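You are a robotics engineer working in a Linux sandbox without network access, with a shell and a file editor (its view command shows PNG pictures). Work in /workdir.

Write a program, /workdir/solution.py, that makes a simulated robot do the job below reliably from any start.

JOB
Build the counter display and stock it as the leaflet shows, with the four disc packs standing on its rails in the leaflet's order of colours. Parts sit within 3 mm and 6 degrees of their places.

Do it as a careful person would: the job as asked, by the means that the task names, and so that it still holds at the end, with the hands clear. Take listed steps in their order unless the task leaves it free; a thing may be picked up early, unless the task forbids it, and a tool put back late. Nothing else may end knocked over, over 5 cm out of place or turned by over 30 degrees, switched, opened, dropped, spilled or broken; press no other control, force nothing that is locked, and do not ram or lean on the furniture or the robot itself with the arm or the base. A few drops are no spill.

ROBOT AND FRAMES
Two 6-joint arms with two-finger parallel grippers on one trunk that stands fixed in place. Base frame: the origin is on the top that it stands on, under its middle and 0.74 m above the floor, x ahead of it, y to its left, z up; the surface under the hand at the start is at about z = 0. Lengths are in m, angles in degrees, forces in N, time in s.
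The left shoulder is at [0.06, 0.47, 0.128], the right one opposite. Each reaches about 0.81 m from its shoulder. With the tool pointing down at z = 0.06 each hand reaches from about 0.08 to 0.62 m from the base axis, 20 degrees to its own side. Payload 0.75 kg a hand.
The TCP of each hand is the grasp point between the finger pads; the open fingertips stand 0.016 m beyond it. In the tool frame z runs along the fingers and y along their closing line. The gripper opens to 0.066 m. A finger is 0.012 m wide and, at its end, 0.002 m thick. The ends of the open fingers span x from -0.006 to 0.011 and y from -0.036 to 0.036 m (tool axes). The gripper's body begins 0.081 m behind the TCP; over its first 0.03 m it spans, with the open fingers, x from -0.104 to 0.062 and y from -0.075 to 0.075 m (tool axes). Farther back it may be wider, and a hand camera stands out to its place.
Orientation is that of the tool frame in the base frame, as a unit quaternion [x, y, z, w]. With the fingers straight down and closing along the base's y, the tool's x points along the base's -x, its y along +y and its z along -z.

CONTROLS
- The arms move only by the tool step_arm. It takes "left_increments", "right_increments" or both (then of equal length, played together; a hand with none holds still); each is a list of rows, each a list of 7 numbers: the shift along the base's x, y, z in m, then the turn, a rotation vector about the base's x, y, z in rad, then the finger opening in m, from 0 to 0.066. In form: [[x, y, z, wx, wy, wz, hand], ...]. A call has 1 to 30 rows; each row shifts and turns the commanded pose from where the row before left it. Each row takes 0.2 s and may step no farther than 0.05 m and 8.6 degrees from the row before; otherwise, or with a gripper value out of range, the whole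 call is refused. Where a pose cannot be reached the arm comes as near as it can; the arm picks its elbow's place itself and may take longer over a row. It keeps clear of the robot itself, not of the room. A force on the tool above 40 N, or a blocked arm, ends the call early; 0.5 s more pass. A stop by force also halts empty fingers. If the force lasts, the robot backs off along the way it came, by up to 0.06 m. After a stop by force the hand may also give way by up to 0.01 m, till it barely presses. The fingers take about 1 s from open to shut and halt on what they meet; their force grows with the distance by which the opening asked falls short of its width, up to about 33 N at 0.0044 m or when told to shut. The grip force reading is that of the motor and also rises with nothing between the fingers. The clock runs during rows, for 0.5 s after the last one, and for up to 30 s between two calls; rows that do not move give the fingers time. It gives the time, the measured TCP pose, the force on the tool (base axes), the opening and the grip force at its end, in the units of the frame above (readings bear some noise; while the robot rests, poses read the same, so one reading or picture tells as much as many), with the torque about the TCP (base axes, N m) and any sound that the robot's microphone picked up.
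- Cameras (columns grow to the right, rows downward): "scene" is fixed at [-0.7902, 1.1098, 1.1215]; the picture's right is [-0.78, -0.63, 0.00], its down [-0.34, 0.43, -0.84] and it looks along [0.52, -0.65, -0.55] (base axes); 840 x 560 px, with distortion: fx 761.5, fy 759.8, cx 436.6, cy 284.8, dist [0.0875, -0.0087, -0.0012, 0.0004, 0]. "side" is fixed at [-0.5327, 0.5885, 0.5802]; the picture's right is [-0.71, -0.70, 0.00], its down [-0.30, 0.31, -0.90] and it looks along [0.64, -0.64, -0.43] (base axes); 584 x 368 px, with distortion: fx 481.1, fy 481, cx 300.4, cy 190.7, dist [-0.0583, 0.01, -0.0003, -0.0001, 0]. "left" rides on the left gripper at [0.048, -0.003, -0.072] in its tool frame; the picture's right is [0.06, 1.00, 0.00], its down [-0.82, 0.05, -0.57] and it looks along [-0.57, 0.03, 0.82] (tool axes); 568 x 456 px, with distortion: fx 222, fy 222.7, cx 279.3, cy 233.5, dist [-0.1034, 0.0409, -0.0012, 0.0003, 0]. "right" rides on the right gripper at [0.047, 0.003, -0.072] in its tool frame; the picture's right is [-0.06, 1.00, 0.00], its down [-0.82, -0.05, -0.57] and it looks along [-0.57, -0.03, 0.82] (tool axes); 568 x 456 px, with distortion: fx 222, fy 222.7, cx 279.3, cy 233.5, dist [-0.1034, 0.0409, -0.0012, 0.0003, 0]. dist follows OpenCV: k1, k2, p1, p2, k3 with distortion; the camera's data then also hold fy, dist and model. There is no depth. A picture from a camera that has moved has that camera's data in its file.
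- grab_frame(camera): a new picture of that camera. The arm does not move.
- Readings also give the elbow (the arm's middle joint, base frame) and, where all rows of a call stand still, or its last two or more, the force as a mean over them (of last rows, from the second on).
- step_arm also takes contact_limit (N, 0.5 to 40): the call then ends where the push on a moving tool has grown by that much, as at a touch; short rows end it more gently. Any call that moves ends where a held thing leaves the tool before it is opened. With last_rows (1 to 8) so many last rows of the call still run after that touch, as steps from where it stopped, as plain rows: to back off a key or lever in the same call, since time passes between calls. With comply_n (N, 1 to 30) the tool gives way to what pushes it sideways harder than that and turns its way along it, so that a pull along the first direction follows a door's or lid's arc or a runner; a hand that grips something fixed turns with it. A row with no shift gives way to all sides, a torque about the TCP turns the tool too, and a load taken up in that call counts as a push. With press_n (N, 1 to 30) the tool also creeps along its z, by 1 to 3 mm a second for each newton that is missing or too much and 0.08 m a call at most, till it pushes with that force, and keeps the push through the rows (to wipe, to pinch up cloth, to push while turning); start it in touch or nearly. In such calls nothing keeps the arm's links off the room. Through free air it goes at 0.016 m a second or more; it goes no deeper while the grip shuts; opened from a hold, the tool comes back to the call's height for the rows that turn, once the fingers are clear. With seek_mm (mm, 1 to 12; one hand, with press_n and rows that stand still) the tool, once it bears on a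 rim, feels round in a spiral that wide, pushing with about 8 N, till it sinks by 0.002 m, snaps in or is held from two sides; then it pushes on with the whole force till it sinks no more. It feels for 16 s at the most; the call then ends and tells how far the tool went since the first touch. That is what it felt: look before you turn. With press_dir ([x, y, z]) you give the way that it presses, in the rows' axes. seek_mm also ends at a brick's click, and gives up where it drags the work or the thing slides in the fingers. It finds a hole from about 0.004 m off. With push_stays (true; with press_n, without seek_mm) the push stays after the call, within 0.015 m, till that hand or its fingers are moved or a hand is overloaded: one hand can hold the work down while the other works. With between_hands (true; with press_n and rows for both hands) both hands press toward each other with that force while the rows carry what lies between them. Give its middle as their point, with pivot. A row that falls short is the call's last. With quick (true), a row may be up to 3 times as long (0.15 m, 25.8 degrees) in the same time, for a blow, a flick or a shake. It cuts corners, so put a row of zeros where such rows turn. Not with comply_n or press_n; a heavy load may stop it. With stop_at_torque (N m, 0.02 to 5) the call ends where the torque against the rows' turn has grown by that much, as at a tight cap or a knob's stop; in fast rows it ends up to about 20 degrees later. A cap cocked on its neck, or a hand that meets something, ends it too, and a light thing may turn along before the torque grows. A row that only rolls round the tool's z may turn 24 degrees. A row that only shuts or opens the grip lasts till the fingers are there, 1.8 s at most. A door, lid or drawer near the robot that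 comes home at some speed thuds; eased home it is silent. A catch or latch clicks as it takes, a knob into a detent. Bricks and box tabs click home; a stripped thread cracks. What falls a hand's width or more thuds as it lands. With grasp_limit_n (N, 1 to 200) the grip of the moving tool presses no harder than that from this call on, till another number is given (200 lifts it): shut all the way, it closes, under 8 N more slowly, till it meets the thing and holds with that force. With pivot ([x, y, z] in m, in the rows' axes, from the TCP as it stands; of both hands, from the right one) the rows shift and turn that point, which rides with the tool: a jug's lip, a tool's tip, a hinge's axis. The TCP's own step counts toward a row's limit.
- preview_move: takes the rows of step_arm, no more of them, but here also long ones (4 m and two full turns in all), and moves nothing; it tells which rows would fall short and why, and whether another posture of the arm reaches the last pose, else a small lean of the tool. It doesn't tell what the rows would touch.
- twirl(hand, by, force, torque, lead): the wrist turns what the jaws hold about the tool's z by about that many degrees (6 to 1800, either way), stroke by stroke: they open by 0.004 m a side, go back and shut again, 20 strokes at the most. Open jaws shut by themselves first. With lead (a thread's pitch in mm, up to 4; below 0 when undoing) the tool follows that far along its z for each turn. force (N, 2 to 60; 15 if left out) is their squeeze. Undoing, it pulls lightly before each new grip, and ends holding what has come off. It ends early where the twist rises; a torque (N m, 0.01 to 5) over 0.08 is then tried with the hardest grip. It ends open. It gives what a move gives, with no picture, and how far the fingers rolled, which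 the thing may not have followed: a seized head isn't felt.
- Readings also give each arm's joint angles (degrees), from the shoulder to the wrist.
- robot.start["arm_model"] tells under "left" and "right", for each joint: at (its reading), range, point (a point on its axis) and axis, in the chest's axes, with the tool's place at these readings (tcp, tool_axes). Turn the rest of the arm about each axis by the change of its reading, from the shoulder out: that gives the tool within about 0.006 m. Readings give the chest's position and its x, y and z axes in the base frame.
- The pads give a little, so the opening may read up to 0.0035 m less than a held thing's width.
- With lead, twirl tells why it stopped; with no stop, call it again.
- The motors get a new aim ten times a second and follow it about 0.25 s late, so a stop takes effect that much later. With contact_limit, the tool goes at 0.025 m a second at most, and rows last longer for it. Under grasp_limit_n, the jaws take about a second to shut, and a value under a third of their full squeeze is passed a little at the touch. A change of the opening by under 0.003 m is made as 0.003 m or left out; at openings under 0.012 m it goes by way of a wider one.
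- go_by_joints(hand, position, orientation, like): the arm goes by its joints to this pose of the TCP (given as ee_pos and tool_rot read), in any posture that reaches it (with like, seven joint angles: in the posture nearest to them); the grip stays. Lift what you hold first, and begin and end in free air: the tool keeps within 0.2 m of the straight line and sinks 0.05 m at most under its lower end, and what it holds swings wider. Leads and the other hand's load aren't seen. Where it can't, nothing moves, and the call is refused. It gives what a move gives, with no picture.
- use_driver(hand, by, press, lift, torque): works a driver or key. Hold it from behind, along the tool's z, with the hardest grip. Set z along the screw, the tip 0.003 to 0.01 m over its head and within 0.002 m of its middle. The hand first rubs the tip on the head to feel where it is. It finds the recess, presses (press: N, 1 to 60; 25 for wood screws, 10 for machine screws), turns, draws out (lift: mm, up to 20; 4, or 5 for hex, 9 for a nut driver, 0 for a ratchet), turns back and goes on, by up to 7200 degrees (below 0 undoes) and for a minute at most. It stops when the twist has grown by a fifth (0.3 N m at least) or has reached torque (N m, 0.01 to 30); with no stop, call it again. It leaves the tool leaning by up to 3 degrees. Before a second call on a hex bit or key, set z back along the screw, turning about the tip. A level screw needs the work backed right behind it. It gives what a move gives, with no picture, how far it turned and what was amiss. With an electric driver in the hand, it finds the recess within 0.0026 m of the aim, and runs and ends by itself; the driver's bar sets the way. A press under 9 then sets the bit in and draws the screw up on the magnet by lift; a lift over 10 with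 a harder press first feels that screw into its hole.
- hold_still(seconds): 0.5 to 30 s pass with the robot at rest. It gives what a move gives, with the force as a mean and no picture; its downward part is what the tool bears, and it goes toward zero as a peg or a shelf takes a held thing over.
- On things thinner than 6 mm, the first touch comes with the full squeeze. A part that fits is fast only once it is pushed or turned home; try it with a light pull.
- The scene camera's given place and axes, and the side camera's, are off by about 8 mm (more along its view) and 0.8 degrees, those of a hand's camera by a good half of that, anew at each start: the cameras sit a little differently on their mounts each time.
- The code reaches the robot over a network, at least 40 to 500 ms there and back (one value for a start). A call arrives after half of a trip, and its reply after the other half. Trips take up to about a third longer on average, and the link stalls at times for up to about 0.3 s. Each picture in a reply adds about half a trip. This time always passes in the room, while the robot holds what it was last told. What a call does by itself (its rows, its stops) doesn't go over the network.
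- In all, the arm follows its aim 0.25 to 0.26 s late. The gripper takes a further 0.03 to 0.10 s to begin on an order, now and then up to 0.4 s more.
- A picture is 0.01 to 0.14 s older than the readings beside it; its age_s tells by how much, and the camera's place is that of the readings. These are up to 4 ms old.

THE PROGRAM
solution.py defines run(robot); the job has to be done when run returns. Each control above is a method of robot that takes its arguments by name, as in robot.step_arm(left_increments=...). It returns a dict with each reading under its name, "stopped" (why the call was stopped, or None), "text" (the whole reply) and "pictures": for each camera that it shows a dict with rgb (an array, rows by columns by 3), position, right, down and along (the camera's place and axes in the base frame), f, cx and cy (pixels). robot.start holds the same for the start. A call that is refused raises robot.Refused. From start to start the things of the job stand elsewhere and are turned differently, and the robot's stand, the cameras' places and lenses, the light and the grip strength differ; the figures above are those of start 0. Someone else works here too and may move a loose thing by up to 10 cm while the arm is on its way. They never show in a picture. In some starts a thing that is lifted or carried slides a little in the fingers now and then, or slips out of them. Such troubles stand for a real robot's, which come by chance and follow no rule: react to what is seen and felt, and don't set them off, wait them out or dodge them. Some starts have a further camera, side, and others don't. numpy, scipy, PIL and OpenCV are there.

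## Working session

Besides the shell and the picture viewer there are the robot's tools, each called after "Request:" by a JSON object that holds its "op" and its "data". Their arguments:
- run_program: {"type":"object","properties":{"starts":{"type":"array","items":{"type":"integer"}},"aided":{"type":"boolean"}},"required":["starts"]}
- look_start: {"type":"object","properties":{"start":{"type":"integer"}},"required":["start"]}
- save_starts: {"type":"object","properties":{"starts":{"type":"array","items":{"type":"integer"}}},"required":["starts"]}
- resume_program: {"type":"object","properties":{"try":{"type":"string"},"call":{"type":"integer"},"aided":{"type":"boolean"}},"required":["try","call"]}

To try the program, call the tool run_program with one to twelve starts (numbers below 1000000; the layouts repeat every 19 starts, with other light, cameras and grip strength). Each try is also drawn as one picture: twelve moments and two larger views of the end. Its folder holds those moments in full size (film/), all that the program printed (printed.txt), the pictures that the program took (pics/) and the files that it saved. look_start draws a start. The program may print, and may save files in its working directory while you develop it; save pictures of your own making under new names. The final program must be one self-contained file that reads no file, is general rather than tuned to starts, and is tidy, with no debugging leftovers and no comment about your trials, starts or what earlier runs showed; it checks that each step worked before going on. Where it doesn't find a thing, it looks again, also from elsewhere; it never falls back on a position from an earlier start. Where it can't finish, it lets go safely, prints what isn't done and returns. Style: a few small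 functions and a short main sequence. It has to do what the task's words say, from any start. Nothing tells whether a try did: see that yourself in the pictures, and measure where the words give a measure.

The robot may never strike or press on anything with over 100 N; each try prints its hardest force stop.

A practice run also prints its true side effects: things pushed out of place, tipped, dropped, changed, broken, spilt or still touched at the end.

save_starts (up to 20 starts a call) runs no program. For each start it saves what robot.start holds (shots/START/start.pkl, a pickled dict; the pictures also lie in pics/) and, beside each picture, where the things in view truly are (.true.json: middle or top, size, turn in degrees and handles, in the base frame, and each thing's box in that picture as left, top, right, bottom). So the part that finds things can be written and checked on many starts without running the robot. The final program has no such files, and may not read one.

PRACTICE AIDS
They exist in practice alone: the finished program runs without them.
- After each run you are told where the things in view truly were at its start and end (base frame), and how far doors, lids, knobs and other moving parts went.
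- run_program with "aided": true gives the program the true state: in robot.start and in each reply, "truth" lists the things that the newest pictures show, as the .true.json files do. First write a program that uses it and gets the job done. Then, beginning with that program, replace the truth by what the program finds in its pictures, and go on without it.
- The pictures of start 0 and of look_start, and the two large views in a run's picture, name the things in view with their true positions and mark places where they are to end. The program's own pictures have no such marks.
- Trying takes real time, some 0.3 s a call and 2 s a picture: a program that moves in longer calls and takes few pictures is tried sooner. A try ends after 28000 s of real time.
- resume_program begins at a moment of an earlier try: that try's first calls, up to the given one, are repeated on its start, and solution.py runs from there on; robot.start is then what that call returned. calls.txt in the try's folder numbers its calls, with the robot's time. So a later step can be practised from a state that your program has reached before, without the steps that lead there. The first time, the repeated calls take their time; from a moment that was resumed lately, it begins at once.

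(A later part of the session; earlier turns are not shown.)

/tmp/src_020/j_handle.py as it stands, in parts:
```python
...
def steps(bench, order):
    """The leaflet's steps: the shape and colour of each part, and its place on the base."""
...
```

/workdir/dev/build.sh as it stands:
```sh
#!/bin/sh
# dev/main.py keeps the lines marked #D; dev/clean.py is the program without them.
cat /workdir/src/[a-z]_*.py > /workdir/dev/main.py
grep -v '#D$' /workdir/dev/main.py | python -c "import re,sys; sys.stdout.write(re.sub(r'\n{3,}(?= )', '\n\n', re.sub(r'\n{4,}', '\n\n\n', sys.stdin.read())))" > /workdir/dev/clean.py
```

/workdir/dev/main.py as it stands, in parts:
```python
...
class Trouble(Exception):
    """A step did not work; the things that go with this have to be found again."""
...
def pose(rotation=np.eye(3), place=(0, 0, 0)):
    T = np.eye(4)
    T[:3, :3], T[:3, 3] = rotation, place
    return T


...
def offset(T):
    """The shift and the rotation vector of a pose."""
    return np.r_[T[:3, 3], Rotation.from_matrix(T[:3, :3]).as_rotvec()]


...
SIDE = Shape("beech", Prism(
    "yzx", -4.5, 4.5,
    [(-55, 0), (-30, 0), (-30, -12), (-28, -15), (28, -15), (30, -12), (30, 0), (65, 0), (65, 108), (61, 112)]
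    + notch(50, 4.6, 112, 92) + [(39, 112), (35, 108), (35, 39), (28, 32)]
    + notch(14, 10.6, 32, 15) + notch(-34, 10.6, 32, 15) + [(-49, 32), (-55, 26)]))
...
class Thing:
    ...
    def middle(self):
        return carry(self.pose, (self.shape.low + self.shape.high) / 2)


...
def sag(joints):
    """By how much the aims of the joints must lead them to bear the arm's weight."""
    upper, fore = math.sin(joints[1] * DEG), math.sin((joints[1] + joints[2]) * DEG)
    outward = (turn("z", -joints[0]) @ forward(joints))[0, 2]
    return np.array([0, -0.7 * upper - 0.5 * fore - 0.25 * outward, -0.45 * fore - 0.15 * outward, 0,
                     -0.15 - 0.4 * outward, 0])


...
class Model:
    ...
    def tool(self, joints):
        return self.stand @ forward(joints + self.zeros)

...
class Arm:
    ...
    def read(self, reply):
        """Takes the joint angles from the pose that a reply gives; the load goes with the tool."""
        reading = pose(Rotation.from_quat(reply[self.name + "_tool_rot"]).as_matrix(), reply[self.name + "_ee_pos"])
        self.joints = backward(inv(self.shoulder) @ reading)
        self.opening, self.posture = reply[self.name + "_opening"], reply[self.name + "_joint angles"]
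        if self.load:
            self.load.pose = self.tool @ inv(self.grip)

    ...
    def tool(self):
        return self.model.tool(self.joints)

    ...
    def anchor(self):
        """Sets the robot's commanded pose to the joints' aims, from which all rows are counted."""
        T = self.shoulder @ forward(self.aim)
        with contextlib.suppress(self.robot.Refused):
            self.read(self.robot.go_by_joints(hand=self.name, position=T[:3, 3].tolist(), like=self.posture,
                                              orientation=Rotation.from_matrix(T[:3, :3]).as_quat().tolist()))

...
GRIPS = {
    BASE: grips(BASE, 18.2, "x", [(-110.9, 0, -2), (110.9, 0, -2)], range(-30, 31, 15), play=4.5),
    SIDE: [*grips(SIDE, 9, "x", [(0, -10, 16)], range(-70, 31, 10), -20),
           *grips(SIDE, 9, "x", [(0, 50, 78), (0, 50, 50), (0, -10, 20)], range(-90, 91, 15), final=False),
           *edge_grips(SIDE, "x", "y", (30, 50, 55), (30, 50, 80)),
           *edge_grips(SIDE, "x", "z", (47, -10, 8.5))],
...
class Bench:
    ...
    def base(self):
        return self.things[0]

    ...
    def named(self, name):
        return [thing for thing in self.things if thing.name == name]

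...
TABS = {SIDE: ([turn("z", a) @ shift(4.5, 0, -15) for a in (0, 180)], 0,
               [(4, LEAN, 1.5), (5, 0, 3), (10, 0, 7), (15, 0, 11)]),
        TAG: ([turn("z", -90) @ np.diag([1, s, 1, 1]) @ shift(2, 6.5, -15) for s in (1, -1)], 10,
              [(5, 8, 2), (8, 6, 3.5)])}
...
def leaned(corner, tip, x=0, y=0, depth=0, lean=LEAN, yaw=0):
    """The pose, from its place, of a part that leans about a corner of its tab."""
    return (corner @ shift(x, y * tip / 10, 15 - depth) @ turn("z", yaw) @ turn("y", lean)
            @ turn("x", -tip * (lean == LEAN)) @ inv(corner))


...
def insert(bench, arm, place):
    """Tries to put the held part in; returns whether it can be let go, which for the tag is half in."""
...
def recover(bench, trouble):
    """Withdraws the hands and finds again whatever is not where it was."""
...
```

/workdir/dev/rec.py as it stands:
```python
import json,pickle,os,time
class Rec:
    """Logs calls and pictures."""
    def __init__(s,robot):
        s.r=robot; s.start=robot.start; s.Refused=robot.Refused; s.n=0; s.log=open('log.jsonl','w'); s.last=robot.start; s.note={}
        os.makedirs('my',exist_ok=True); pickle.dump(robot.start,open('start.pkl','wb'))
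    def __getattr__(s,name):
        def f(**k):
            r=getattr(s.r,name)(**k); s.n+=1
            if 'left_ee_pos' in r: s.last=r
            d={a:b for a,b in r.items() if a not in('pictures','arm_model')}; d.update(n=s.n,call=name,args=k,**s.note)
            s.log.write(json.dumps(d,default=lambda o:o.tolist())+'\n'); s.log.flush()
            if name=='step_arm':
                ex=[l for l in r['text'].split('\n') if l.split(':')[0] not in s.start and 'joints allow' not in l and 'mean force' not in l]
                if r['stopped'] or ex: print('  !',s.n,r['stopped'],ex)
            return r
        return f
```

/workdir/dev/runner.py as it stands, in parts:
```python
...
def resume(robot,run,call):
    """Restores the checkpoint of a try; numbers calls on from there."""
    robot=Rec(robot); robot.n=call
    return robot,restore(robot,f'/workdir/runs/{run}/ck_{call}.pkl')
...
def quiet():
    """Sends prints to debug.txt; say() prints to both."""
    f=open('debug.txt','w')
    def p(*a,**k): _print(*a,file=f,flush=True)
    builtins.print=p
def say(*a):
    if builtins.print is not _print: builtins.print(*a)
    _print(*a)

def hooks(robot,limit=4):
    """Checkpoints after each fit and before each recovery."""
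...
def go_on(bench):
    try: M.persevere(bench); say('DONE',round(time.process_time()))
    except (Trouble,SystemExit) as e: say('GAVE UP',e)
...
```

Request:
{"op": "run_program", "data": {"starts": [190,181,76,224]}}

```text
start 190: the program ran to its end; ended at 1342 s after 479 calls; force stops 0; side effects: none; picture: runs/058_start190/film.png
truly, at the start (base frame, m): display base middle [0.238, 0.05, 0.011], turned -8.0 degrees; display side middle [0.351, 0.307, 0.069], turned -78.0 degrees; display side middle [0.363, 0.254, 0.069], turned -78.0 degrees; price tag middle [0.369, 0.202, 0.025], turned -78.0 degrees; header sign middle [0.215, 0.281, 0.035], turned -114.0 degrees; beaded rail middle [0.216, -0.246, 0.019], turned -86.0 degrees; beaded rail middle [0.268, -0.243, 0.019], turned -86.0 degrees; disc pack middle [0.269, -0.428, 0.035], turned -85.0 degrees; disc pack middle [0.04, -0.27, 0.035], turned 2.0 degrees; disc pack middle [0.1, -0.127, 0.035], turned -86.0 degrees; disc pack middle [0.425, -0.46, 0.035], turned -72.0 degrees; pack rest middle [0.37, -0.245, 0.007], turned -90.0 degrees; rail rest middle [0.241, -0.244, 0.011], turned -86.0 degrees; parts rack middle [0.358, 0.252, 0.01], turned -78.0 degrees; leaflet middle [0.569, -0.002, 0.133], turned -90.0 degrees; sign rest middle [0.215, 0.281, 0.008], turned -114.0 degrees
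truly, at the end (base frame, m): display base middle [0.239, 0.05, 0.011], turned -8.0 degrees; display side middle [0.144, 0.071, 0.071], turned -8.0 degrees; display side middle [0.336, 0.044, 0.071], turned -8.0 degrees; price tag middle [0.231, -0.01, 0.027], turned -8.0 degrees; header sign middle [0.246, 0.102, 0.13], turned -8.0 degrees; beaded rail middle [0.242, 0.067, 0.042], turned 172.0 degrees; beaded rail middle [0.235, 0.018, 0.042], turned 172.0 degrees; disc pack middle [0.176, 0.051, 0.073], turned -8.0 degrees; disc pack middle [0.218, 0.045, 0.073], turned -8.0 degrees; disc pack middle [0.26, 0.039, 0.073], turned 172.0 degrees; disc pack middle [0.302, 0.034, 0.073], turned -8.0 degrees; sign rest middle [0.214, 0.282, 0.008], turned -114.0 degrees; rail rest middle [0.243, -0.244, 0.011], turned -86.0 degrees; parts rack middle [0.357, 0.253, 0.01], turned -78.0 degrees; pack rest middle [0.37, -0.245, 0.007], turned -90.0 degrees; clamp bar middle [0.215, -0.67, 0.016], turned -90.0 degrees
crowded 0 8
crowded 1 2
crowded 9 8
DONE 222

start 181: the program ran to its end; ended at 1550 s after 472 calls; force stops 0; side effects: none; picture: runs/058_start181/film.png
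truly, at the start (base frame, m): display base middle [0.327, 0.02, 0.011], turned -98.0 degrees; display side middle [0.392, 0.348, 0.069], turned -110.0 degrees; display side middle [0.374, 0.297, 0.069], turned -110.0 degrees; price tag middle [0.351, 0.25, 0.025], turned -110.0 degrees; header sign middle [0.191, 0.203, 0.035], turned -84.0 degrees; beaded rail middle [0.223, -0.243, 0.019], turned -95.0 degrees; beaded rail middle [0.275, -0.247, 0.019], turned -95.0 degrees; disc pack middle [0.089, -0.141, 0.035], turned -40.0 degrees; disc pack middle [0.434, -0.179, 0.035], turned -17.0 degrees; disc pack middle [0.514, -0.241, 0.035], turned -98.0 degrees; disc pack middle [0.142, 0.013, 0.035], turned 74.0 degrees; pack rest middle [0.37, -0.245, 0.007], turned -90.0 degrees; rail rest middle [0.248, -0.245, 0.011], turned -95.0 degrees; sign rest middle [0.191, 0.203, 0.008], turned -84.0 degrees; parts rack middle [0.369, 0.298, 0.01], turned -110.0 degrees; leaflet middle [0.569, 0.02, 0.133], turned -90.0 degrees
truly, at the end (base frame, m): display base middle [0.327, 0.023, 0.011], turned -97.0 degrees; display side middle [0.347, 0.119, 0.071], turned -97.0 degrees; display side middle [0.322, -0.074, 0.071], turned -97.0 degrees; price tag middle [0.268, 0.031, 0.027], turned -97.0 degrees; header sign middle [0.38, 0.016, 0.13], turned -97.0 degrees; beaded rail middle [0.344, 0.022, 0.042], turned -97.0 degrees; beaded rail middle [0.296, 0.028, 0.042], turned 83.0 degrees; disc pack middle [0.328, 0.087, 0.073], turned -97.0 degrees; disc pack middle [0.323, 0.047, 0.073], turned 83.0 degrees; disc pack middle [0.317, 0.004, 0.073], turned 83.0 degrees; disc pack middle [0.312, -0.038, 0.073], turned 83.0 degrees; rail rest middle [0.251, -0.245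, 0.011], turned -95.0 degrees; parts rack middle [0.369, 0.301, 0.01], turned -109.0 degrees; sign rest middle [0.191, 0.204, 0.008], turned -84.0 degrees; pack rest middle [0.37, -0.245, 0.007], turned -90.0 degrees; clamp bar middle [0.215, -0.67, 0.016], turned -90.0 degrees
crowded 0 9
crowded 1 8
crowded 9 -14
DONE 200

start 76: the program ran to its end; ended at 1498 s after 483 calls; force stops 0; side effects: none; picture: runs/058_start76/film.png
truly, at the start (base frame, m): display base middle [0.238, 0.05, 0.011], turned -8.0 degrees; display side middle [0.351, 0.307, 0.069], turned -78.0 degrees; display side middle [0.363, 0.254, 0.069], turned -78.0 degrees; price tag middle [0.369, 0.202, 0.025], turned -78.0 degrees; header sign middle [0.215, 0.281, 0.035], turned -114.0 degrees; beaded rail middle [0.216, -0.246, 0.019], turned -86.0 degrees; beaded rail middle [0.268, -0.243, 0.019], turned -86.0 degrees; disc pack middle [0.269, -0.428, 0.035], turned -85.0 degrees; disc pack middle [0.04, -0.27, 0.035], turned 2.0 degrees; disc pack middle [0.1, -0.127, 0.035], turned -86.0 degrees; disc pack middle [0.425, -0.46, 0.035], turned -72.0 degrees; pack rest middle [0.37, -0.245, 0.007], turned -90.0 degrees; rail rest middle [0.241, -0.244, 0.011], turned -86.0 degrees; leaflet middle [0.569, -0.002, 0.133], turned -90.0 degrees; parts rack middle [0.358, 0.252, 0.01], turned -78.0 degrees; sign rest middle [0.215, 0.281, 0.008], turned -114.0 degrees
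truly, at the end (base frame, m): display base middle [0.237, 0.049, 0.011], turned -8.0 degrees; display side middle [0.334, 0.043, 0.071], turned -8.0 degrees; display side middle [0.142, 0.071, 0.071], turned -8.0 degrees; price tag middle [0.229, -0.01, 0.027], turned -8.0 degrees; header sign middle [0.245, 0.101, 0.13], turned 172.0 degrees; beaded rail middle [0.24, 0.066, 0.042], turned 172.0 degrees; beaded rail middle [0.233, 0.018, 0.042], turned -8.0 degrees; disc pack middle [0.174, 0.051, 0.073], turned -8.0 degrees; disc pack middle [0.216, 0.045, 0.073], turned -8.0 degrees; disc pack middle [0.257, 0.039, 0.073], turned -8.0 degrees; disc pack middle [0.298, 0.033, 0.073], turned -8.0 degrees; sign rest middle [0.213, 0.283, 0.008], turned -115.0 degrees; rail rest middle [0.241, -0.245, 0.011], turned -86.0 degrees; parts rack middle [0.356, 0.255, 0.01], turned -79.0 degrees; pack rest middle [0.37, -0.245, 0.007], turned -90.0 degrees; clamp bar middle [0.215, -0.67, 0.016], turned -90.0 degrees
crowded 0 8
crowded 1 8
crowded 9 8
DONE 236

start 224: the program ran to its end; ended at 1607 s after 491 calls; force stops 0; side effects: none; picture: runs/058_start224/film.png
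truly, at the start (base frame, m): display base middle [0.375, 0.032, 0.011], turned -92.0 degrees; display side middle [0.408, 0.315, 0.069], turned -101.0 degrees; display side middle [0.397, 0.261, 0.069], turned -101.0 degrees; price tag middle [0.382, 0.211, 0.025], turned -101.0 degrees; header sign middle [0.205, 0.207, 0.035], turned -65.0 degrees; beaded rail middle [0.257, -0.25, 0.019], turned -99.0 degrees; beaded rail middle [0.308, -0.258, 0.019], turned -99.0 degrees; disc pack middle [0.236, -0.034, 0.035], turned 140.0 degrees; disc pack middle [0.536, -0.43, 0.035], turned -70.0 degrees; disc pack middle [0.155, -0.125, 0.035], turned -28.0 degrees; disc pack middle [0.556, -0.159, 0.035], turned 170.0 degrees; parts rack middle [0.392, 0.262, 0.01], turned -101.0 degrees; sign rest middle [0.205, 0.207, 0.008], turned -65.0 degrees; rail rest middle [0.282, -0.254, 0.011], turned -99.0 degrees; leaflet middle [0.606, 0.114, 0.133], turned -93.0 degrees; pack rest middle [0.42, -0.245, 0.007], turned -90.0 degrees
truly, at the end (base frame, m): display base middle [0.374, 0.033, 0.011], turned -92.0 degrees; display side middle [0.384, 0.13, 0.071], turned -92.0 degrees; display side middle [0.379, -0.064, 0.071], turned -92.0 degrees; price tag middle [0.314, 0.036, 0.027], turned -92.0 degrees; header sign middle [0.427, 0.032, 0.13], turned 88.0 degrees; beaded rail middle [0.391, 0.033, 0.042], turned 88.0 degrees; beaded rail middle [0.342, 0.035, 0.042], turned -92.0 degrees; disc pack middle [0.368, 0.096, 0.073], turned 88.0 degrees; disc pack middle [0.367, 0.055, 0.073], turned 88.0 degrees; disc pack middle [0.366, 0.013, 0.073], turned 88.0 degrees; disc pack middle [0.365, -0.028, 0.073], turned 88.0 degrees; rail rest middle [0.284,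 -0.254, 0.011], turned -99.0 degrees; sign rest middle [0.209, 0.209, 0.008], turned -65.0 degrees; parts rack middle [0.391, 0.265, 0.01], turned -102.0 degrees; clamp bar middle [0.265, -0.67, 0.016], turned -90.0 degrees; pack rest middle [0.42, -0.245, 0.007], turned -90.0 degrees
crowded 0 8
crowded 1 7
crowded 9 10
DONE 197
```

```bash
cd /workdir && cat > solution.py <<'EOF'
import sys,glob,re; sys.path.insert(0,'/workdir/dev')
from runner import *
def run(robot):
    first=min(int(re.findall(r'ck_(\d+)',f)[0]) for f in glob.glob('/workdir/runs/058_start190/ck_*.pkl'))
    robot,bench=resume(robot,'058_start190',first); quiet(); hooks(robot,6)
    L,R=bench.arms
    for arm in bench.arms:
        arm.read(robot.start); arm.aim=arm.joints+sag(arm.joints); arm.side=np.zeros(6); arm.force=np.zeros(3)
    L.asked=0.0; L.anchor(); R.anchor()
    part=min(bench.named('side'),key=lambda t:norm(t.middle[:2]-(0.363,0.254)))
    goal=bench.base.pose@bench.steps[0].place
    def off(g): return min(norm(offset(inv(goal@leaned(c,0,-2.5,-4,2))@L.tool@inv(g.tool))*[1,1,1,.1,.1,.1]) for c in TABS[SIDE][0])
    grip=min([g for g in GRIPS[SIDE] if g.final],key=off); say('grip off',off(grip))
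    L.load,L.chosen,L.grip,part.carrier=part,grip,grip.tool,None; L.read(robot.start)
    try: M.recover(bench,Trouble('resumed')); say('recovered at',robot.n)
    except Trouble as e: say('recover failed',e)
    go_on(bench)
EOF
```

```text
(no output)
```

Request:
{"op": "resume_program", "data": {"try": "055_start190", "call": 104}}

```text
start 190: the program ran to its end; ended at 1397 s after 382 calls; force stops 0; side effects: none; picture: runs/059_start190/film.png
truly, at the start (base frame, m): display base middle [0.238, 0.05, 0.011], turned -8.0 degrees; display side middle [0.351, 0.307, 0.069], turned -78.0 degrees; display side middle [0.363, 0.254, 0.069], turned -78.0 degrees; price tag middle [0.369, 0.202, 0.025], turned -78.0 degrees; header sign middle [0.215, 0.281, 0.035], turned -114.0 degrees; beaded rail middle [0.216, -0.246, 0.019], turned -86.0 degrees; beaded rail middle [0.268, -0.243, 0.019], turned -86.0 degrees; disc pack middle [0.269, -0.428, 0.035], turned -85.0 degrees; disc pack middle [0.04, -0.27, 0.035], turned 2.0 degrees; disc pack middle [0.1, -0.127, 0.035], turned -86.0 degrees; disc pack middle [0.425, -0.46, 0.035], turned -72.0 degrees; pack rest middle [0.37, -0.245, 0.007], turned -90.0 degrees; rail rest middle [0.241, -0.244, 0.011], turned -86.0 degrees; parts rack middle [0.358, 0.252, 0.01], turned -78.0 degrees; leaflet middle [0.569, -0.002, 0.133], turned -90.0 degrees; sign rest middle [0.215, 0.281, 0.008], turned -114.0 degrees
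truly, at the end (base frame, m): display base middle [0.236, 0.049, 0.011], turned -8.0 degrees; display side middle [0.141, 0.07, 0.071], turned -8.0 degrees; display side middle [0.334, 0.044, 0.071], turned -8.0 degrees; price tag middle [0.228, -0.01, 0.027], turned -8.0 degrees; header sign middle [0.244, 0.102, 0.13], turned -8.0 degrees; beaded rail middle [0.239, 0.066, 0.042], turned 172.0 degrees; beaded rail middle [0.232, 0.018, 0.042], turned 172.0 degrees; disc pack middle [0.174, 0.051, 0.073], turned -8.0 degrees; disc pack middle [0.214, 0.045, 0.073], turned -8.0 degrees; disc pack middle [0.256, 0.039, 0.073], turned -8.0 degrees; disc pack middle [0.297, 0.034, 0.073], turned -8.0 degrees; sign rest middle [0.213, 0.282, 0.008], turned -114.0 degrees; rail rest middle [0.243, -0.244, 0.011], turned -86.0 degrees; parts rack middle [0.356, 0.256, 0.01], turned -78.0 degrees; pack rest middle [0.37, -0.245, 0.007], turned -90.0 degrees; clamp bar middle [0.215, -0.67, 0.016], turned -90.0 degrees
grip off 0.007515799464419554
TROUBLE 79 0 resumed
recovered at 90
DONE 169
```

```bash
cd /workdir && sh dev/build.sh; cp dev/clean.py dev/final_060.py; cp dev/clean.py solution.py; python -m py_compile solution.py && awk 'length>120' solution.py | wc -l; grep -c "#D" solution.py; diff dev/final_055.py solution.py; cat dev/t47.py
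```

```text
0
0
1134a1135,1136
> # How far a watching hand keeps from the other arm's way. The robot stops by the aims, which lead the true poses.
> BERTH = 0.04
1204c1206
<         """Joint angles, drawn at random, at which the hand is in the clear and its camera faces the target."""
---
>         """Random joint angles at which the camera faces the target, the hand in the clear and wide of `avoid`."""
1211c1213,1214
<             if len(found) < count and margin(joints) > 10 and arm.clearance(joints, WIDE, things) > 0.025:
---
>             if len(found) < count and margin(joints) > 10 and arm.clearance(joints, WIDE, things) > 0.025 \
>                     and distance(carry(tool, hand_points(WIDE)), avoid, BERTH) >= BERTH:
1783c1786
<     """Gets the hands clear after a trouble; returns what they no longer hold."""
---
>     """Gets the hands clear after a trouble, the empty ones first; returns what they no longer hold."""
1791a1795,1798
>     for arm in bench.free:
>         with contextlib.suppress(Trouble):
>             back_off(bench, arm)
>             bench.park(arm)
"""End errors from the reported true poses (mm, degrees): base, 2 sides, tag, sign, 2 rails, 4 packs."""
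import numpy as np,sys
def check(name,v):
    v=np.array(v,float).reshape(11,4); a=np.radians(v[0,3])
    s=v[1,:2]-v[2,:2]; b=np.arctan2(s[1],s[0]); a=b if np.cos(b-a)>0 else b+np.pi
    R=np.array([[np.cos(a),-np.sin(a)],[np.sin(a),np.cos(a)]])
    o=np.mean([v[0,:2]+R@[0,2.5],v[1:3,:2].mean(0)-R@[0,5]],0)
    p=np.c_[(v[1:,:2]-o)@R,v[1:,2]]
    G=[[(-97,5,71),(97,5,71)]]*2+[[(0,-61.7,27)],[(0,50,130)]]+[[(0,14,42),(0,-34,42)]]*2+[[(41.5*(i-1.5),-10,73)] for i in range(4)]
    e=[min(np.linalg.norm(q-g) for g in gs) for q,gs in zip(p,G)]
    t=(v[1:,3]-v[0,3]+180)%360-180; t[3:]=(t[3:]+90)%180-90
    print(name,'mm',np.round(e,1),'worst deg',abs(t).max())
for l in open(sys.argv[1]):
    w=l.split(); check(w[0],w[1:])
```

Request:
{"op": "run_program", "data": {"starts": [197,198,199,200,201,202,203,204,243,209,206,207]}}

```text
start 197: the program ran to its end; ended at 1323 s after 481 calls; force stops 0; side effects: none; picture: runs/060_start197/film.png
truly, at the start (base frame, m): display base middle [0.288, 0.023, 0.011], turned -79.0 degrees; display side middle [0.381, 0.321, 0.069], turned -103.0 degrees; display side middle [0.369, 0.267, 0.069], turned -103.0 degrees; price tag middle [0.353, 0.218, 0.025], turned -103.0 degrees; header sign middle [0.213, 0.33, 0.035], turned -77.0 degrees; beaded rail middle [0.226, -0.29, 0.019], turned -95.0 degrees; beaded rail middle [0.278, -0.294, 0.019], turned -95.0 degrees; disc pack middle [0.449, -0.369, 0.035], turned -87.0 degrees; disc pack middle [0.462, -0.296, 0.035], turned 0.0 degrees; disc pack middle [0.111, -0.076, 0.035], turned 24.0 degrees; disc pack middle [0.421, -0.047, 0.035], turned -2.0 degrees; pack rest middle [0.37, -0.245, 0.007], turned -90.0 degrees; rail rest middle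 [0.252, -0.292, 0.011], turned -95.0 degrees; parts rack middle [0.364, 0.268, 0.01], turned -103.0 degrees; leaflet middle [0.569, -0.001, 0.133], turned -92.0 degrees; sign rest middle [0.213, 0.33, 0.008], turned -77.0 degrees
truly, at the end (base frame, m): display base middle [0.288, 0.022, 0.011], turned -79.0 degrees; display side middle [0.278, 0.119, 0.071], turned -79.0 degrees; display side middle [0.313, -0.071, 0.071], turned -79.0 degrees; price tag middle [0.229, 0.012, 0.027], turned -79.0 degrees; header sign middle [0.34, 0.033, 0.13], turned -79.0 degrees; beaded rail middle [0.305, 0.026, 0.042], turned -79.0 degrees; beaded rail middle [0.257, 0.017, 0.042], turned -79.0 degrees; disc pack middle [0.269, 0.083, 0.073], turned -79.0 degrees; disc pack middle [0.277, 0.043, 0.073], turned 101.0 degrees; disc pack middle [0.284, 0.001, 0.073], turned 101.0 degrees; disc pack middle [0.292, -0.04, 0.073], turned -79.0 degrees; sign rest middle [0.214, 0.33, 0.008], turned -77.0 degrees; rail rest middle [0.252, -0.292, 0.011], turned -94.0 degrees; parts rack middle [0.364, 0.268, 0.01], turned -103.0 degrees; pack rest middle [0.37, -0.245, 0.007], turned -90.0 degrees; clamp bar middle [0.215, -0.67, 0.016], turned -90.0 degrees
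The display is built and stocked: pink, white, yellow, green

start 198: the program ran to its end; ended at 1460 s after 473 calls; force stops 0; side effects: none; picture: runs/060_start198/film.png
truly, at the start (base frame, m): display base middle [0.3, 0.028, 0.011], turned -89.0 degrees; display side middle [0.356, 0.321, 0.069], turned -86.0 degrees; display side middle [0.359, 0.266, 0.069], turned -86.0 degrees; price tag middle [0.358, 0.214, 0.025], turned -86.0 degrees; header sign middle [0.098, 0.186, 0.035], turned -126.0 degrees; beaded rail middle [0.195, -0.259, 0.019], turned -78.0 degrees; beaded rail middle [0.246, -0.248, 0.019], turned -78.0 degrees; disc pack middle [0.195, -0.027, 0.035], turned -173.0 degrees; disc pack middle [0.125, -0.018, 0.035], turned 108.0 degrees; disc pack middle [0.25, -0.429, 0.035], turned -37.0 degrees; disc pack middle [0.446, -0.363, 0.035], turned 31.0 degrees; parts rack middle [0.354, 0.266, 0.01], turned -86.0 degrees; leaflet middle [0.567, 0.07, 0.133], turned -88.0 degrees; pack rest middle [0.37, -0.245, 0.007], turned -90.0 degrees; rail rest middle [0.22, -0.254, 0.011], turned -78.0 degrees; sign rest middle [0.098, 0.186, 0.008], turned -126.0 degrees
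truly, at the end (base frame, m): display base middle [0.3, 0.027, 0.011], turned -89.0 degrees; display side middle [0.309, -0.069, 0.071], turned -89.0 degrees; display side middle [0.306, 0.125, 0.071], turned -89.0 degrees; price tag middle [0.24, 0.026, 0.027], turned -89.0 degrees; header sign middle [0.353, 0.028, 0.13], turned 91.0 degrees; beaded rail middle [0.317, 0.028, 0.042], turned -89.0 degrees; beaded rail middle [0.268, 0.027, 0.042], turned 91.0 degrees; disc pack middle [0.291, 0.089, 0.073], turned -89.0 degrees; disc pack middle [0.292, 0.049, 0.073], turned -89.0 degrees; disc pack middle [0.293, 0.007, 0.073], turned -89.0 degrees; disc pack middle [0.293, -0.034, 0.073], turned -89.0 degrees; rail rest middle [0.22, -0.254, 0.011], turned -78.0 degrees; parts rack middle [0.354, 0.266, 0.01], turned -86.0 degrees; pack rest middle [0.37, -0.245, 0.007], turned -90.0 degrees; clamp bar middle [0.215, -0.67, 0.016], turned -90.0 degrees; sign rest middle [0.099, 0.185, 0.008], turned -127.0 degrees
The display is built and stocked: pink, white, yellow, green

start 199: the program ran to its end; ended at 1411 s after 485 calls; force stops 0; side effects: none; picture: runs/060_start199/film.png
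truly, at the start (base frame, m): display base middle [0.219, -0.027, 0.011], turned -146.0 degrees; display side middle [0.417, 0.304, 0.069], turned -86.0 degrees; display side middle [0.421, 0.249, 0.069], turned -86.0 degrees; price tag middle [0.42, 0.197, 0.025], turned -86.0 degrees; header sign middle [0.291, 0.272, 0.035], turned -66.0 degrees; beaded rail middle [0.264, -0.301, 0.019], turned -85.0 degrees; beaded rail middle [0.316, -0.297, 0.019], turned -85.0 degrees; disc pack middle [0.536, -0.453, 0.035], turned -123.0 degrees; disc pack middle [0.43, -0.065, 0.035], turned -136.0 degrees; disc pack middle [0.53, -0.378, 0.035], turned -73.0 degrees; disc pack middle [0.145, -0.229, 0.035], turned 8.0 degrees; rail rest middle [0.289, -0.299, 0.011], turned -85.0 degrees; pack rest middle [0.42, -0.295, 0.007], turned -90.0 degrees; parts rack middle [0.416, 0.249, 0.01], turned -86.0 degrees; sign rest middle [0.291, 0.272, 0.008], turned -66.0 degrees; leaflet middle [0.617, 0.02, 0.133], turned -88.0 degrees
truly, at the end (base frame, m): display base middle [0.218, -0.027, 0.011], turned -146.0 degrees; display side middle [0.303, 0.02, 0.071], turned -147.0 degrees; display side middle [0.141, -0.086, 0.071], turned -147.0 degrees; price tag middle [0.185, 0.023, 0.027], turned -146.0 degrees; header sign middle [0.247, -0.07, 0.13], turned 34.0 degrees; beaded rail middle [0.227, -0.041, 0.042], turned -147.0 degrees; beaded rail middle [0.2, 0.0, 0.042], turned 33.0 degrees; disc pack middle [0.266, 0.014, 0.073], turned -147.0 degrees; disc pack middle [0.231, -0.009, 0.073], turned -147.0 degrees; disc pack middle [0.196, -0.032, 0.073], turned 33.0 degrees; disc pack middle [0.162, -0.055, 0.073], turned -147.0 degrees; rail rest middle [0.287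, -0.299, 0.011], turned -85.0 degrees; sign rest middle [0.292, 0.273, 0.008], turned -66.0 degrees; pack rest middle [0.42, -0.295, 0.007], turned -90.0 degrees; parts rack middle [0.417, 0.251, 0.01], turned -85.0 degrees; clamp bar middle [0.265, -0.72, 0.016], turned -90.0 degrees
The display is built and stocked: pink, white, yellow, green

start 200: the program ran to its end; ended at 1445 s after 476 calls; force stops 0; side effects: none; picture: runs/060_start200/film.png
truly, at the start (base frame, m): display base middle [0.327, 0.02, 0.011], turned -98.0 degrees; display side middle [0.392, 0.348, 0.069], turned -110.0 degrees; display side middle [0.374, 0.297, 0.069], turned -110.0 degrees; price tag middle [0.351, 0.25, 0.025], turned -110.0 degrees; header sign middle [0.191, 0.203, 0.035], turned -84.0 degrees; beaded rail middle [0.223, -0.243, 0.019], turned -95.0 degrees; beaded rail middle [0.275, -0.247, 0.019], turned -95.0 degrees; disc pack middle [0.089, -0.141, 0.035], turned -40.0 degrees; disc pack middle [0.434, -0.179, 0.035], turned -17.0 degrees; disc pack middle [0.514, -0.241, 0.035], turned -98.0 degrees; disc pack middle [0.142, 0.012, 0.035], turned 74.0 degrees; pack rest middle [0.37, -0.245, 0.007], turned -90.0 degrees; rail rest middle [0.248, -0.245, 0.011], turned -95.0 degrees; sign rest middle [0.191, 0.203, 0.008], turned -84.0 degrees; parts rack middle [0.369, 0.298, 0.01], turned -110.0 degrees; leaflet middle [0.569, 0.02, 0.133], turned -90.0 degrees
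truly, at the end (base frame, m): display base middle [0.327, 0.022, 0.011], turned -98.0 degrees; display side middle [0.322, -0.075, 0.071], turned -98.0 degrees; display side middle [0.348, 0.118, 0.071], turned -98.0 degrees; price tag middle [0.268, 0.03, 0.027], turned -98.0 degrees; header sign middle [0.379, 0.016, 0.13], turned -98.0 degrees; beaded rail middle [0.344, 0.02, 0.042], turned -98.0 degrees; beaded rail middle [0.296, 0.027, 0.042], turned 82.0 degrees; disc pack middle [0.328, 0.085, 0.073], turned 82.0 degrees; disc pack middle [0.323, 0.044, 0.073], turned -98.0 degrees; disc pack middle [0.317, 0.004, 0.073], turned 82.0 degrees; disc pack middle [0.312, -0.038, 0.073], turned -98.0 degrees; parts rack middle [0.369, 0.299, 0.01], turned -110.0 degrees; rail rest middle [0.25, -0.245, 0.011], turned -95.0 degrees; sign rest middle [0.191, 0.203, 0.008], turned -84.0 degrees; pack rest middle [0.37, -0.245, 0.007], turned -90.0 degrees; clamp bar middle [0.215, -0.67, 0.016], turned -90.0 degrees
The display is built and stocked: pink, white, yellow, green

start 201: the program ran to its end; ended at 1273 s after 470 calls; force stops 0; side effects: none; picture: runs/060_start201/film.png
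truly, at the start (base frame, m): display base middle [0.245, 0.012, 0.011], turned 157.0 degrees; display side middle [0.34, 0.317, 0.069], turned -59.0 degrees; display side middle [0.368, 0.27, 0.069], turned -59.0 degrees; price tag middle [0.39, 0.222, 0.025], turned -59.0 degrees; header sign middle [0.211, 0.316, 0.035], turned -99.0 degrees; beaded rail middle [0.215, -0.245, 0.019], turned -90.0 degrees; beaded rail middle [0.267, -0.245, 0.019], turned -90.0 degrees; disc pack middle [0.467, -0.441, 0.035], turned 178.0 degrees; disc pack middle [0.487, -0.271, 0.035], turned 151.0 degrees; disc pack middle [0.318, -0.31, 0.035], turned 14.0 degrees; disc pack middle [0.114, -0.158, 0.035], turned 86.0 degrees; leaflet middle [0.556, 0.002, 0.133], turned -91.0 degrees; parts rack middle [0.364, 0.267, 0.01], turned -59.0 degrees; pack rest middle [0.37, -0.245, 0.007], turned -90.0 degrees; rail rest middle [0.24, -0.245, 0.011], turned -90.0 degrees; sign rest middle [0.211, 0.316, 0.008], turned -99.0 degrees
truly, at the end (base frame, m): display base middle [0.245, 0.013, 0.011], turned 157.0 degrees; display side middle [0.152, 0.044, 0.071], turned 157.0 degrees; display side middle [0.331, -0.033, 0.071], turned 157.0 degrees; price tag middle [0.268, 0.068, 0.027], turned 157.0 degrees; header sign middle [0.224, -0.036, 0.13], turned -23.0 degrees; beaded rail middle [0.237, -0.003, 0.042], turned -23.0 degrees; beaded rail middle [0.257, 0.042, 0.042], turned 157.0 degrees; disc pack middle [0.304, -0.005, 0.073], turned -23.0 degrees; disc pack middle [0.266, 0.011, 0.073], turned -23.0 degrees; disc pack middle [0.228, 0.028, 0.073], turned -23.0 degrees; disc pack middle [0.191, 0.044, 0.073], turned -23.0 degrees; sign rest middle [0.209,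 0.317, 0.008], turned -100.0 degrees; rail rest middle [0.242, -0.245, 0.011], turned -90.0 degrees; parts rack middle [0.364, 0.269, 0.01], turned -58.0 degrees; pack rest middle [0.37, -0.245, 0.007], turned -90.0 degrees; clamp bar middle [0.215, -0.67, 0.016], turned -90.0 degrees
The display is built and stocked: pink, white, yellow, green

start 202: the program ran to its end; ended at 1762 s after 578 calls; force stops 0; side effects: none; picture: runs/060_start202/film.png
truly, at the start (base frame, m): display base middle [0.252, 0.024, 0.011], turned -3.0 degrees; display side middle [0.411, 0.274, 0.069], turned -93.0 degrees; display side middle [0.408, 0.219, 0.069], turned -93.0 degrees; price tag middle [0.4, 0.168, 0.025], turned -93.0 degrees; header sign middle [0.209, 0.25, 0.035], turned -99.0 degrees; beaded rail middle [0.191, -0.204, 0.019], turned -119.0 degrees; beaded rail middle [0.236, -0.229, 0.019], turned -119.0 degrees; disc pack middle [0.499, -0.412, 0.035], turned -74.0 degrees; disc pack middle [0.504, -0.262, 0.035], turned 174.0 degrees; disc pack middle [0.383, -0.41, 0.035], turned -115.0 degrees; disc pack middle [0.417, -0.17, 0.04], turned -86.0 degrees; pack rest middle [0.42, -0.198, 0.007], turned -86.0 degrees; parts rack middle [0.403, 0.219, 0.01], turned -93.0 degrees; rail rest middle [0.212, -0.216, 0.011], turned -119.0 degrees; sign rest middle [0.209, 0.25, 0.008], turned -99.0 degrees; leaflet middle [0.592, 0.02, 0.133], turned -93.0 degrees
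truly, at the end (base frame, m): display base middle [0.251, 0.022, 0.011], turned -3.0 degrees; display side middle [0.348, 0.025, 0.071], turned -3.0 degrees; display side middle [0.155, 0.036, 0.071], turned -3.0 degrees; price tag middle [0.248, -0.037, 0.027], turned -3.0 degrees; header sign middle [0.254, 0.075, 0.13], turned 177.0 degrees; beaded rail middle [0.252, 0.04, 0.042], turned -3.0 degrees; beaded rail middle [0.249, -0.009, 0.042], turned 177.0 degrees; disc pack middle [0.189, 0.019, 0.073], turned -3.0 degrees; disc pack middle [0.231, 0.016, 0.073], turned 177.0 degrees; disc pack middle [0.272, 0.014, 0.073], turned -3.0 degrees; disc pack middle [0.312, 0.012, 0.073], turned -3.0 degrees; sign rest middle [0.209, 0.25, 0.008], turned -99.0 degrees; rail rest middle [0.213, -0.217, 0.011], turned -119.0 degrees; clamp bar middle [0.265, -0.67, 0.016], turned -90.0 degrees; punch carrier middle [0.16, -0.67, 0.017], turned -90.0 degrees; parts rack middle [0.403, 0.22, 0.01], turned -93.0 degrees
Looking again, as the tag is not where it was.
The display is built and stocked: pink, white, yellow, green

start 203: the program ran to its end; ended at 1382 s after 500 calls; force stops 0; side effects: none; picture: runs/060_start203/film.png
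truly, at the start (base frame, m): display base middle [0.363, -0.025, 0.011], turned -91.0 degrees; display side middle [0.419, 0.252, 0.069], turned -94.0 degrees; display side middle [0.415, 0.197, 0.069], turned -94.0 degrees; price tag middle [0.406, 0.146, 0.025], turned -94.0 degrees; header sign middle [0.181, 0.131, 0.035], turned -63.0 degrees; beaded rail middle [0.253, -0.327, 0.019], turned -88.0 degrees; beaded rail middle [0.305, -0.325, 0.019], turned -88.0 degrees; disc pack middle [0.077, -0.088, 0.035], turned -174.0 degrees; disc pack middle [0.493, -0.06, 0.035], turned -171.0 degrees; disc pack middle [0.527, -0.295, 0.035], turned 35.0 degrees; disc pack middle [0.235, -0.131, 0.035], turned 171.0 degrees; pack rest middle [0.42, -0.295, 0.007], turned -90.0 degrees; rail rest middle [0.279, -0.326, 0.011], turned -88.0 degrees; parts rack middle [0.41, 0.198, 0.01], turned -94.0 degrees; sign rest middle [0.181, 0.131, 0.008], turned -63.0 degrees; leaflet middle [0.624, -0.014, 0.133], turned -91.0 degrees
truly, at the end (base frame, m): display base middle [0.362, -0.025, 0.011], turned -92.0 degrees; display side middle [0.367, -0.122, 0.071], turned -92.0 degrees; display side middle [0.372, 0.072, 0.071], turned -92.0 degrees; price tag middle [0.303, -0.023, 0.027], turned -92.0 degrees; header sign middle [0.414, -0.026, 0.13], turned -92.0 degrees; beaded rail middle [0.379, -0.026, 0.042], turned -92.0 degrees; beaded rail middle [0.33, -0.024, 0.042], turned -92.0 degrees; disc pack middle [0.356, 0.037, 0.073], turned 88.0 degrees; disc pack middle [0.355, -0.004, 0.073], turned -92.0 degrees; disc pack middle [0.354, -0.044, 0.073], turned -92.0 degrees; disc pack middle [0.353, -0.088, 0.073], turned 88.0 degrees; rail rest middle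 [0.28, -0.326, 0.011], turned -88.0 degrees; pack rest middle [0.42, -0.295, 0.007], turned -90.0 degrees; parts rack middle [0.409, 0.198, 0.01], turned -93.0 degrees; sign rest middle [0.181, 0.131, 0.008], turned -63.0 degrees; clamp bar middle [0.265, -0.72, 0.016], turned -90.0 degrees
The display is built and stocked: pink, white, yellow, green

start 204: the program ran to its end; ended at 1462 s after 504 calls; force stops 0; side effects: none; picture: runs/060_start204/film.png
truly, at the start (base frame, m): display base middle [0.338, 0.004, 0.011], turned -11.0 degrees; display side middle [0.392, 0.26, 0.069], turned -97.0 degrees; display side middle [0.385, 0.205, 0.069], turned -97.0 degrees; price tag middle [0.374, 0.154, 0.025], turned -97.0 degrees; header sign middle [0.23, 0.239, 0.035], turned -84.0 degrees; beaded rail middle [0.208, -0.22, 0.019], turned -86.0 degrees; beaded rail middle [0.26, -0.216, 0.019], turned -86.0 degrees; disc pack middle [0.347, -0.475, 0.035], turned 36.0 degrees; disc pack middle [0.361, -0.238, 0.035], turned 175.0 degrees; disc pack middle [0.536, -0.304, 0.035], turned -158.0 degrees; disc pack middle [0.556, -0.454, 0.035], turned -125.0 degrees; parts rack middle [0.38, 0.206, 0.01], turned -97.0 degrees; sign rest middle [0.23, 0.239, 0.008], turned -84.0 degrees; rail rest middle [0.233, -0.218, 0.011], turned -86.0 degrees; leaflet middle [0.605, 0.019, 0.133], turned -85.0 degrees; pack rest middle [0.413, -0.26, 0.007], turned -92.0 degrees
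truly, at the end (base frame, m): display base middle [0.193, 0.049, 0.011], turned -59.0 degrees; display side middle [0.25, -0.031, 0.071], turned -59.0 degrees; display side middle [0.15, 0.136, 0.071], turned -59.0 degrees; price tag middle [0.142, 0.018, 0.027], turned -60.0 degrees; header sign middle [0.239, 0.075, 0.13], turned 121.0 degrees; beaded rail middle [0.208, 0.057, 0.042], turned 121.0 degrees; beaded rail middle [0.166, 0.032, 0.042], turned 121.0 degrees; disc pack middle [0.155, 0.099, 0.073], turned -59.0 degrees; disc pack middle [0.176, 0.062, 0.073], turned -59.0 degrees; disc pack middle [0.198, 0.027, 0.073], turned -59.0 degrees; disc pack middle [0.219, -0.009, 0.073], turned -59.0 degrees; sign rest middle [0.227, 0.239, 0.008], turned -84.0 degrees; rail rest middle [0.235, -0.218, 0.011], turned -86.0 degrees; pack rest middle [0.413, -0.26, 0.007], turned -92.0 degrees; parts rack middle [0.379, 0.207, 0.01], turned -98.0 degrees; clamp bar middle [0.265, -0.72, 0.016], turned -90.0 degrees
The display is built and stocked: pink, white, yellow, green

start 243: the program ran to its end; ended at 1340 s after 467 calls; force stops 0; side effects: none; picture: runs/060_start243/film.png
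truly, at the start (base frame, m): display base middle [0.375, 0.032, 0.011], turned -92.0 degrees; display side middle [0.408, 0.315, 0.069], turned -101.0 degrees; display side middle [0.397, 0.261, 0.069], turned -101.0 degrees; price tag middle [0.382, 0.211, 0.025], turned -101.0 degrees; header sign middle [0.205, 0.207, 0.035], turned -65.0 degrees; beaded rail middle [0.257, -0.25, 0.019], turned -99.0 degrees; beaded rail middle [0.308, -0.258, 0.019], turned -99.0 degrees; disc pack middle [0.236, -0.034, 0.035], turned 140.0 degrees; disc pack middle [0.536, -0.43, 0.035], turned -70.0 degrees; disc pack middle [0.155, -0.125, 0.035], turned -28.0 degrees; disc pack middle [0.556, -0.159, 0.035], turned 170.0 degrees; rail rest middle [0.282, -0.254, 0.011], turned -99.0 degrees; parts rack middle [0.392, 0.262, 0.01], turned -101.0 degrees; sign rest middle [0.205, 0.207, 0.008], turned -65.0 degrees; pack rest middle [0.42, -0.245, 0.007], turned -90.0 degrees; leaflet middle [0.606, 0.114, 0.133], turned -93.0 degrees
truly, at the end (base frame, m): display base middle [0.374, 0.035, 0.011], turned -92.0 degrees; display side middle [0.386, 0.131, 0.071], turned -92.0 degrees; display side middle [0.377, -0.063, 0.071], turned -92.0 degrees; price tag middle [0.314, 0.037, 0.027], turned -92.0 degrees; header sign middle [0.427, 0.032, 0.13], turned 88.0 degrees; beaded rail middle [0.391, 0.033, 0.042], turned 88.0 degrees; beaded rail middle [0.342, 0.036, 0.042], turned -92.0 degrees; disc pack middle [0.369, 0.096, 0.073], turned 88.0 degrees; disc pack middle [0.367, 0.055, 0.073], turned 88.0 degrees; disc pack middle [0.365, 0.014, 0.073], turned -92.0 degrees; disc pack middle [0.364, -0.027, 0.073], turned 88.0 degrees; rail rest middle [0.283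, -0.254, 0.011], turned -99.0 degrees; sign rest middle [0.205, 0.207, 0.008], turned -65.0 degrees; parts rack middle [0.393, 0.266, 0.01], turned -100.0 degrees; clamp bar middle [0.265, -0.67, 0.016], turned -90.0 degrees; punch carrier middle [0.16, -0.67, 0.017], turned -90.0 degrees
The display is built and stocked: pink, white, yellow, green

start 209: the program ran to its end; ended at 1358 s after 489 calls; force stops 0; side effects: none; picture: runs/060_start209/film.png
truly, at the start (base frame, m): display base middle [0.238, 0.05, 0.011], turned -8.0 degrees; display side middle [0.351, 0.307, 0.069], turned -78.0 degrees; display side middle [0.363, 0.254, 0.069], turned -78.0 degrees; price tag middle [0.369, 0.202, 0.025], turned -78.0 degrees; header sign middle [0.215, 0.281, 0.035], turned -114.0 degrees; beaded rail middle [0.216, -0.246, 0.019], turned -86.0 degrees; beaded rail middle [0.268, -0.243, 0.019], turned -86.0 degrees; disc pack middle [0.269, -0.428, 0.035], turned -85.0 degrees; disc pack middle [0.04, -0.27, 0.035], turned 2.0 degrees; disc pack middle [0.1, -0.127, 0.035], turned -86.0 degrees; disc pack middle [0.425, -0.46, 0.035], turned -72.0 degrees; pack rest middle [0.37, -0.245, 0.007], turned -90.0 degrees; leaflet middle [0.569, -0.002, 0.133], turned -90.0 degrees; rail rest middle [0.241, -0.244, 0.011], turned -86.0 degrees; parts rack middle [0.358, 0.252, 0.01], turned -78.0 degrees; sign rest middle [0.215, 0.281, 0.008], turned -114.0 degrees
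truly, at the end (base frame, m): display base middle [0.239, 0.049, 0.011], turned -8.0 degrees; display side middle [0.336, 0.043, 0.071], turned -8.0 degrees; display side middle [0.143, 0.07, 0.071], turned -8.0 degrees; price tag middle [0.23, -0.01, 0.027], turned -8.0 degrees; header sign middle [0.246, 0.101, 0.13], turned -8.0 degrees; beaded rail middle [0.242, 0.065, 0.042], turned -8.0 degrees; beaded rail middle [0.235, 0.017, 0.042], turned 172.0 degrees; disc pack middle [0.176, 0.05, 0.073], turned -8.0 degrees; disc pack middle [0.218, 0.044, 0.073], turned -8.0 degrees; disc pack middle [0.259, 0.038, 0.073], turned -8.0 degrees; disc pack middle [0.299, 0.033, 0.073], turned -8.0 degrees; sign rest middle [0.214, 0.282, 0.008], turned -115.0 degrees; rail rest middle [0.241, -0.244, 0.011], turned -86.0 degrees; parts rack middle [0.357, 0.256, 0.01], turned -78.0 degrees; pack rest middle [0.37, -0.245, 0.007], turned -90.0 degrees; clamp bar middle [0.215, -0.67, 0.016], turned -90.0 degrees
The display is built and stocked: pink, white, yellow, green

start 206: the program ran to its end; ended at 1368 s after 488 calls; force stops 0; side effects: none; picture: runs/060_start206/film.png
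truly, at the start (base frame, m): display base middle [0.347, -0.043, 0.011], turned -88.0 degrees; display side middle [0.41, 0.273, 0.069], turned -85.0 degrees; display side middle [0.414, 0.218, 0.069], turned -85.0 degrees; price tag middle [0.414, 0.166, 0.025], turned -85.0 degrees; header sign middle [0.291, 0.262, 0.035], turned -107.0 degrees; beaded rail middle [0.268, -0.31, 0.019], turned -95.0 degrees; beaded rail middle [0.32, -0.314, 0.019], turned -95.0 degrees; disc pack middle [0.468, -0.089, 0.035], turned 26.0 degrees; disc pack middle [0.163, -0.033, 0.035], turned 164.0 degrees; disc pack middle [0.488, -0.29, 0.035], turned 5.0 degrees; disc pack middle [0.574, -0.36, 0.035], turned 65.0 degrees; parts rack middle [0.409, 0.218, 0.01], turned -85.0 degrees; sign rest middle [0.291, 0.262, 0.008], turned -107.0 degrees; rail rest middle [0.293, -0.312, 0.011], turned -95.0 degrees; pack rest middle [0.42, -0.295, 0.007], turned -90.0 degrees; leaflet middle [0.619, -0.03, 0.133], turned -90.0 degrees
truly, at the end (base frame, m): display base middle [0.346, -0.044, 0.011], turned -88.0 degrees; display side middle [0.358, -0.141, 0.071], turned -88.0 degrees; display side middle [0.351, 0.053, 0.071], turned -88.0 degrees; price tag middle [0.287, -0.046, 0.027], turned -88.0 degrees; header sign middle [0.399, -0.043, 0.13], turned 92.0 degrees; beaded rail middle [0.364, -0.044, 0.042], turned -88.0 degrees; beaded rail middle [0.315, -0.045, 0.042], turned -88.0 degrees; disc pack middle [0.337, 0.017, 0.073], turned -88.0 degrees; disc pack middle [0.339, -0.023, 0.073], turned 92.0 degrees; disc pack middle [0.34, -0.065, 0.073], turned -88.0 degrees; disc pack middle [0.341, -0.106, 0.073], turned -88.0 degrees; rail rest middle [0.293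, -0.313, 0.011], turned -94.0 degrees; sign rest middle [0.292, 0.262, 0.008], turned -106.0 degrees; pack rest middle [0.42, -0.295, 0.007], turned -90.0 degrees; parts rack middle [0.408, 0.221, 0.01], turned -85.0 degrees; clamp bar middle [0.265, -0.72, 0.016], turned -90.0 degrees
The display is built and stocked: pink, white, yellow, green

start 207: the program ran to its end; ended at 1439 s after 508 calls; force stops 0; side effects: none; picture: runs/060_start207/film.png
truly, at the start (base frame, m): display base middle [0.308, -0.034, 0.011], turned -94.0 degrees; display side middle [0.401, 0.262, 0.069], turned -72.0 degrees; display side middle [0.418, 0.21, 0.069], turned -72.0 degrees; price tag middle [0.43, 0.159, 0.025], turned -72.0 degrees; header sign middle [0.189, 0.226, 0.035], turned -58.0 degrees; beaded rail middle [0.275, -0.307, 0.019], turned -82.0 degrees; beaded rail middle [0.326, -0.3, 0.019], turned -82.0 degrees; disc pack middle [0.098, -0.133, 0.035], turned -136.0 degrees; disc pack middle [0.438, -0.127, 0.035], turned 170.0 degrees; disc pack middle [0.537, -0.365, 0.035], turned 157.0 degrees; disc pack middle [0.055, -0.268, 0.035], turned 13.0 degrees; pack rest middle [0.42, -0.295, 0.007], turned -90.0 degrees; rail rest middle [0.3, -0.303, 0.011], turned -82.0 degrees; sign rest middle [0.189, 0.226, 0.008], turned -58.0 degrees; parts rack middle [0.413, 0.208, 0.01], turned -72.0 degrees; leaflet middle [0.598, 0.007, 0.133], turned -90.0 degrees
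truly, at the end (base frame, m): display base middle [0.306, -0.033, 0.011], turned -94.0 degrees; display side middle [0.321, 0.063, 0.071], turned -95.0 degrees; display side middle [0.306, -0.13, 0.071], turned -94.0 degrees; price tag middle [0.246, -0.028, 0.027], turned -94.0 degrees; header sign middle [0.359, -0.037, 0.13], turned 86.0 degrees; beaded rail middle [0.323, -0.033, 0.042], turned 86.0 degrees; beaded rail middle [0.274, -0.03, 0.042], turned -94.0 degrees; disc pack middle [0.303, 0.032, 0.073], turned -94.0 degrees; disc pack middle [0.3, -0.009, 0.073], turned 86.0 degrees; disc pack middle [0.297, -0.053, 0.073], turned -94.0 degrees; disc pack middle [0.294, -0.093, 0.073], turned 86.0 degrees; rail rest middle [0.298, -0.304, 0.011], turned -82.0 degrees; sign rest middle [0.189, 0.226, 0.008], turned -59.0 degrees; pack rest middle [0.42, -0.295, 0.007], turned -90.0 degrees; parts rack middle [0.411, 0.211, 0.01], turned -73.0 degrees; clamp bar middle [0.265, -0.72, 0.016], turned -90.0 degrees
The display is built and stocked: pink, white, yellow, green
```

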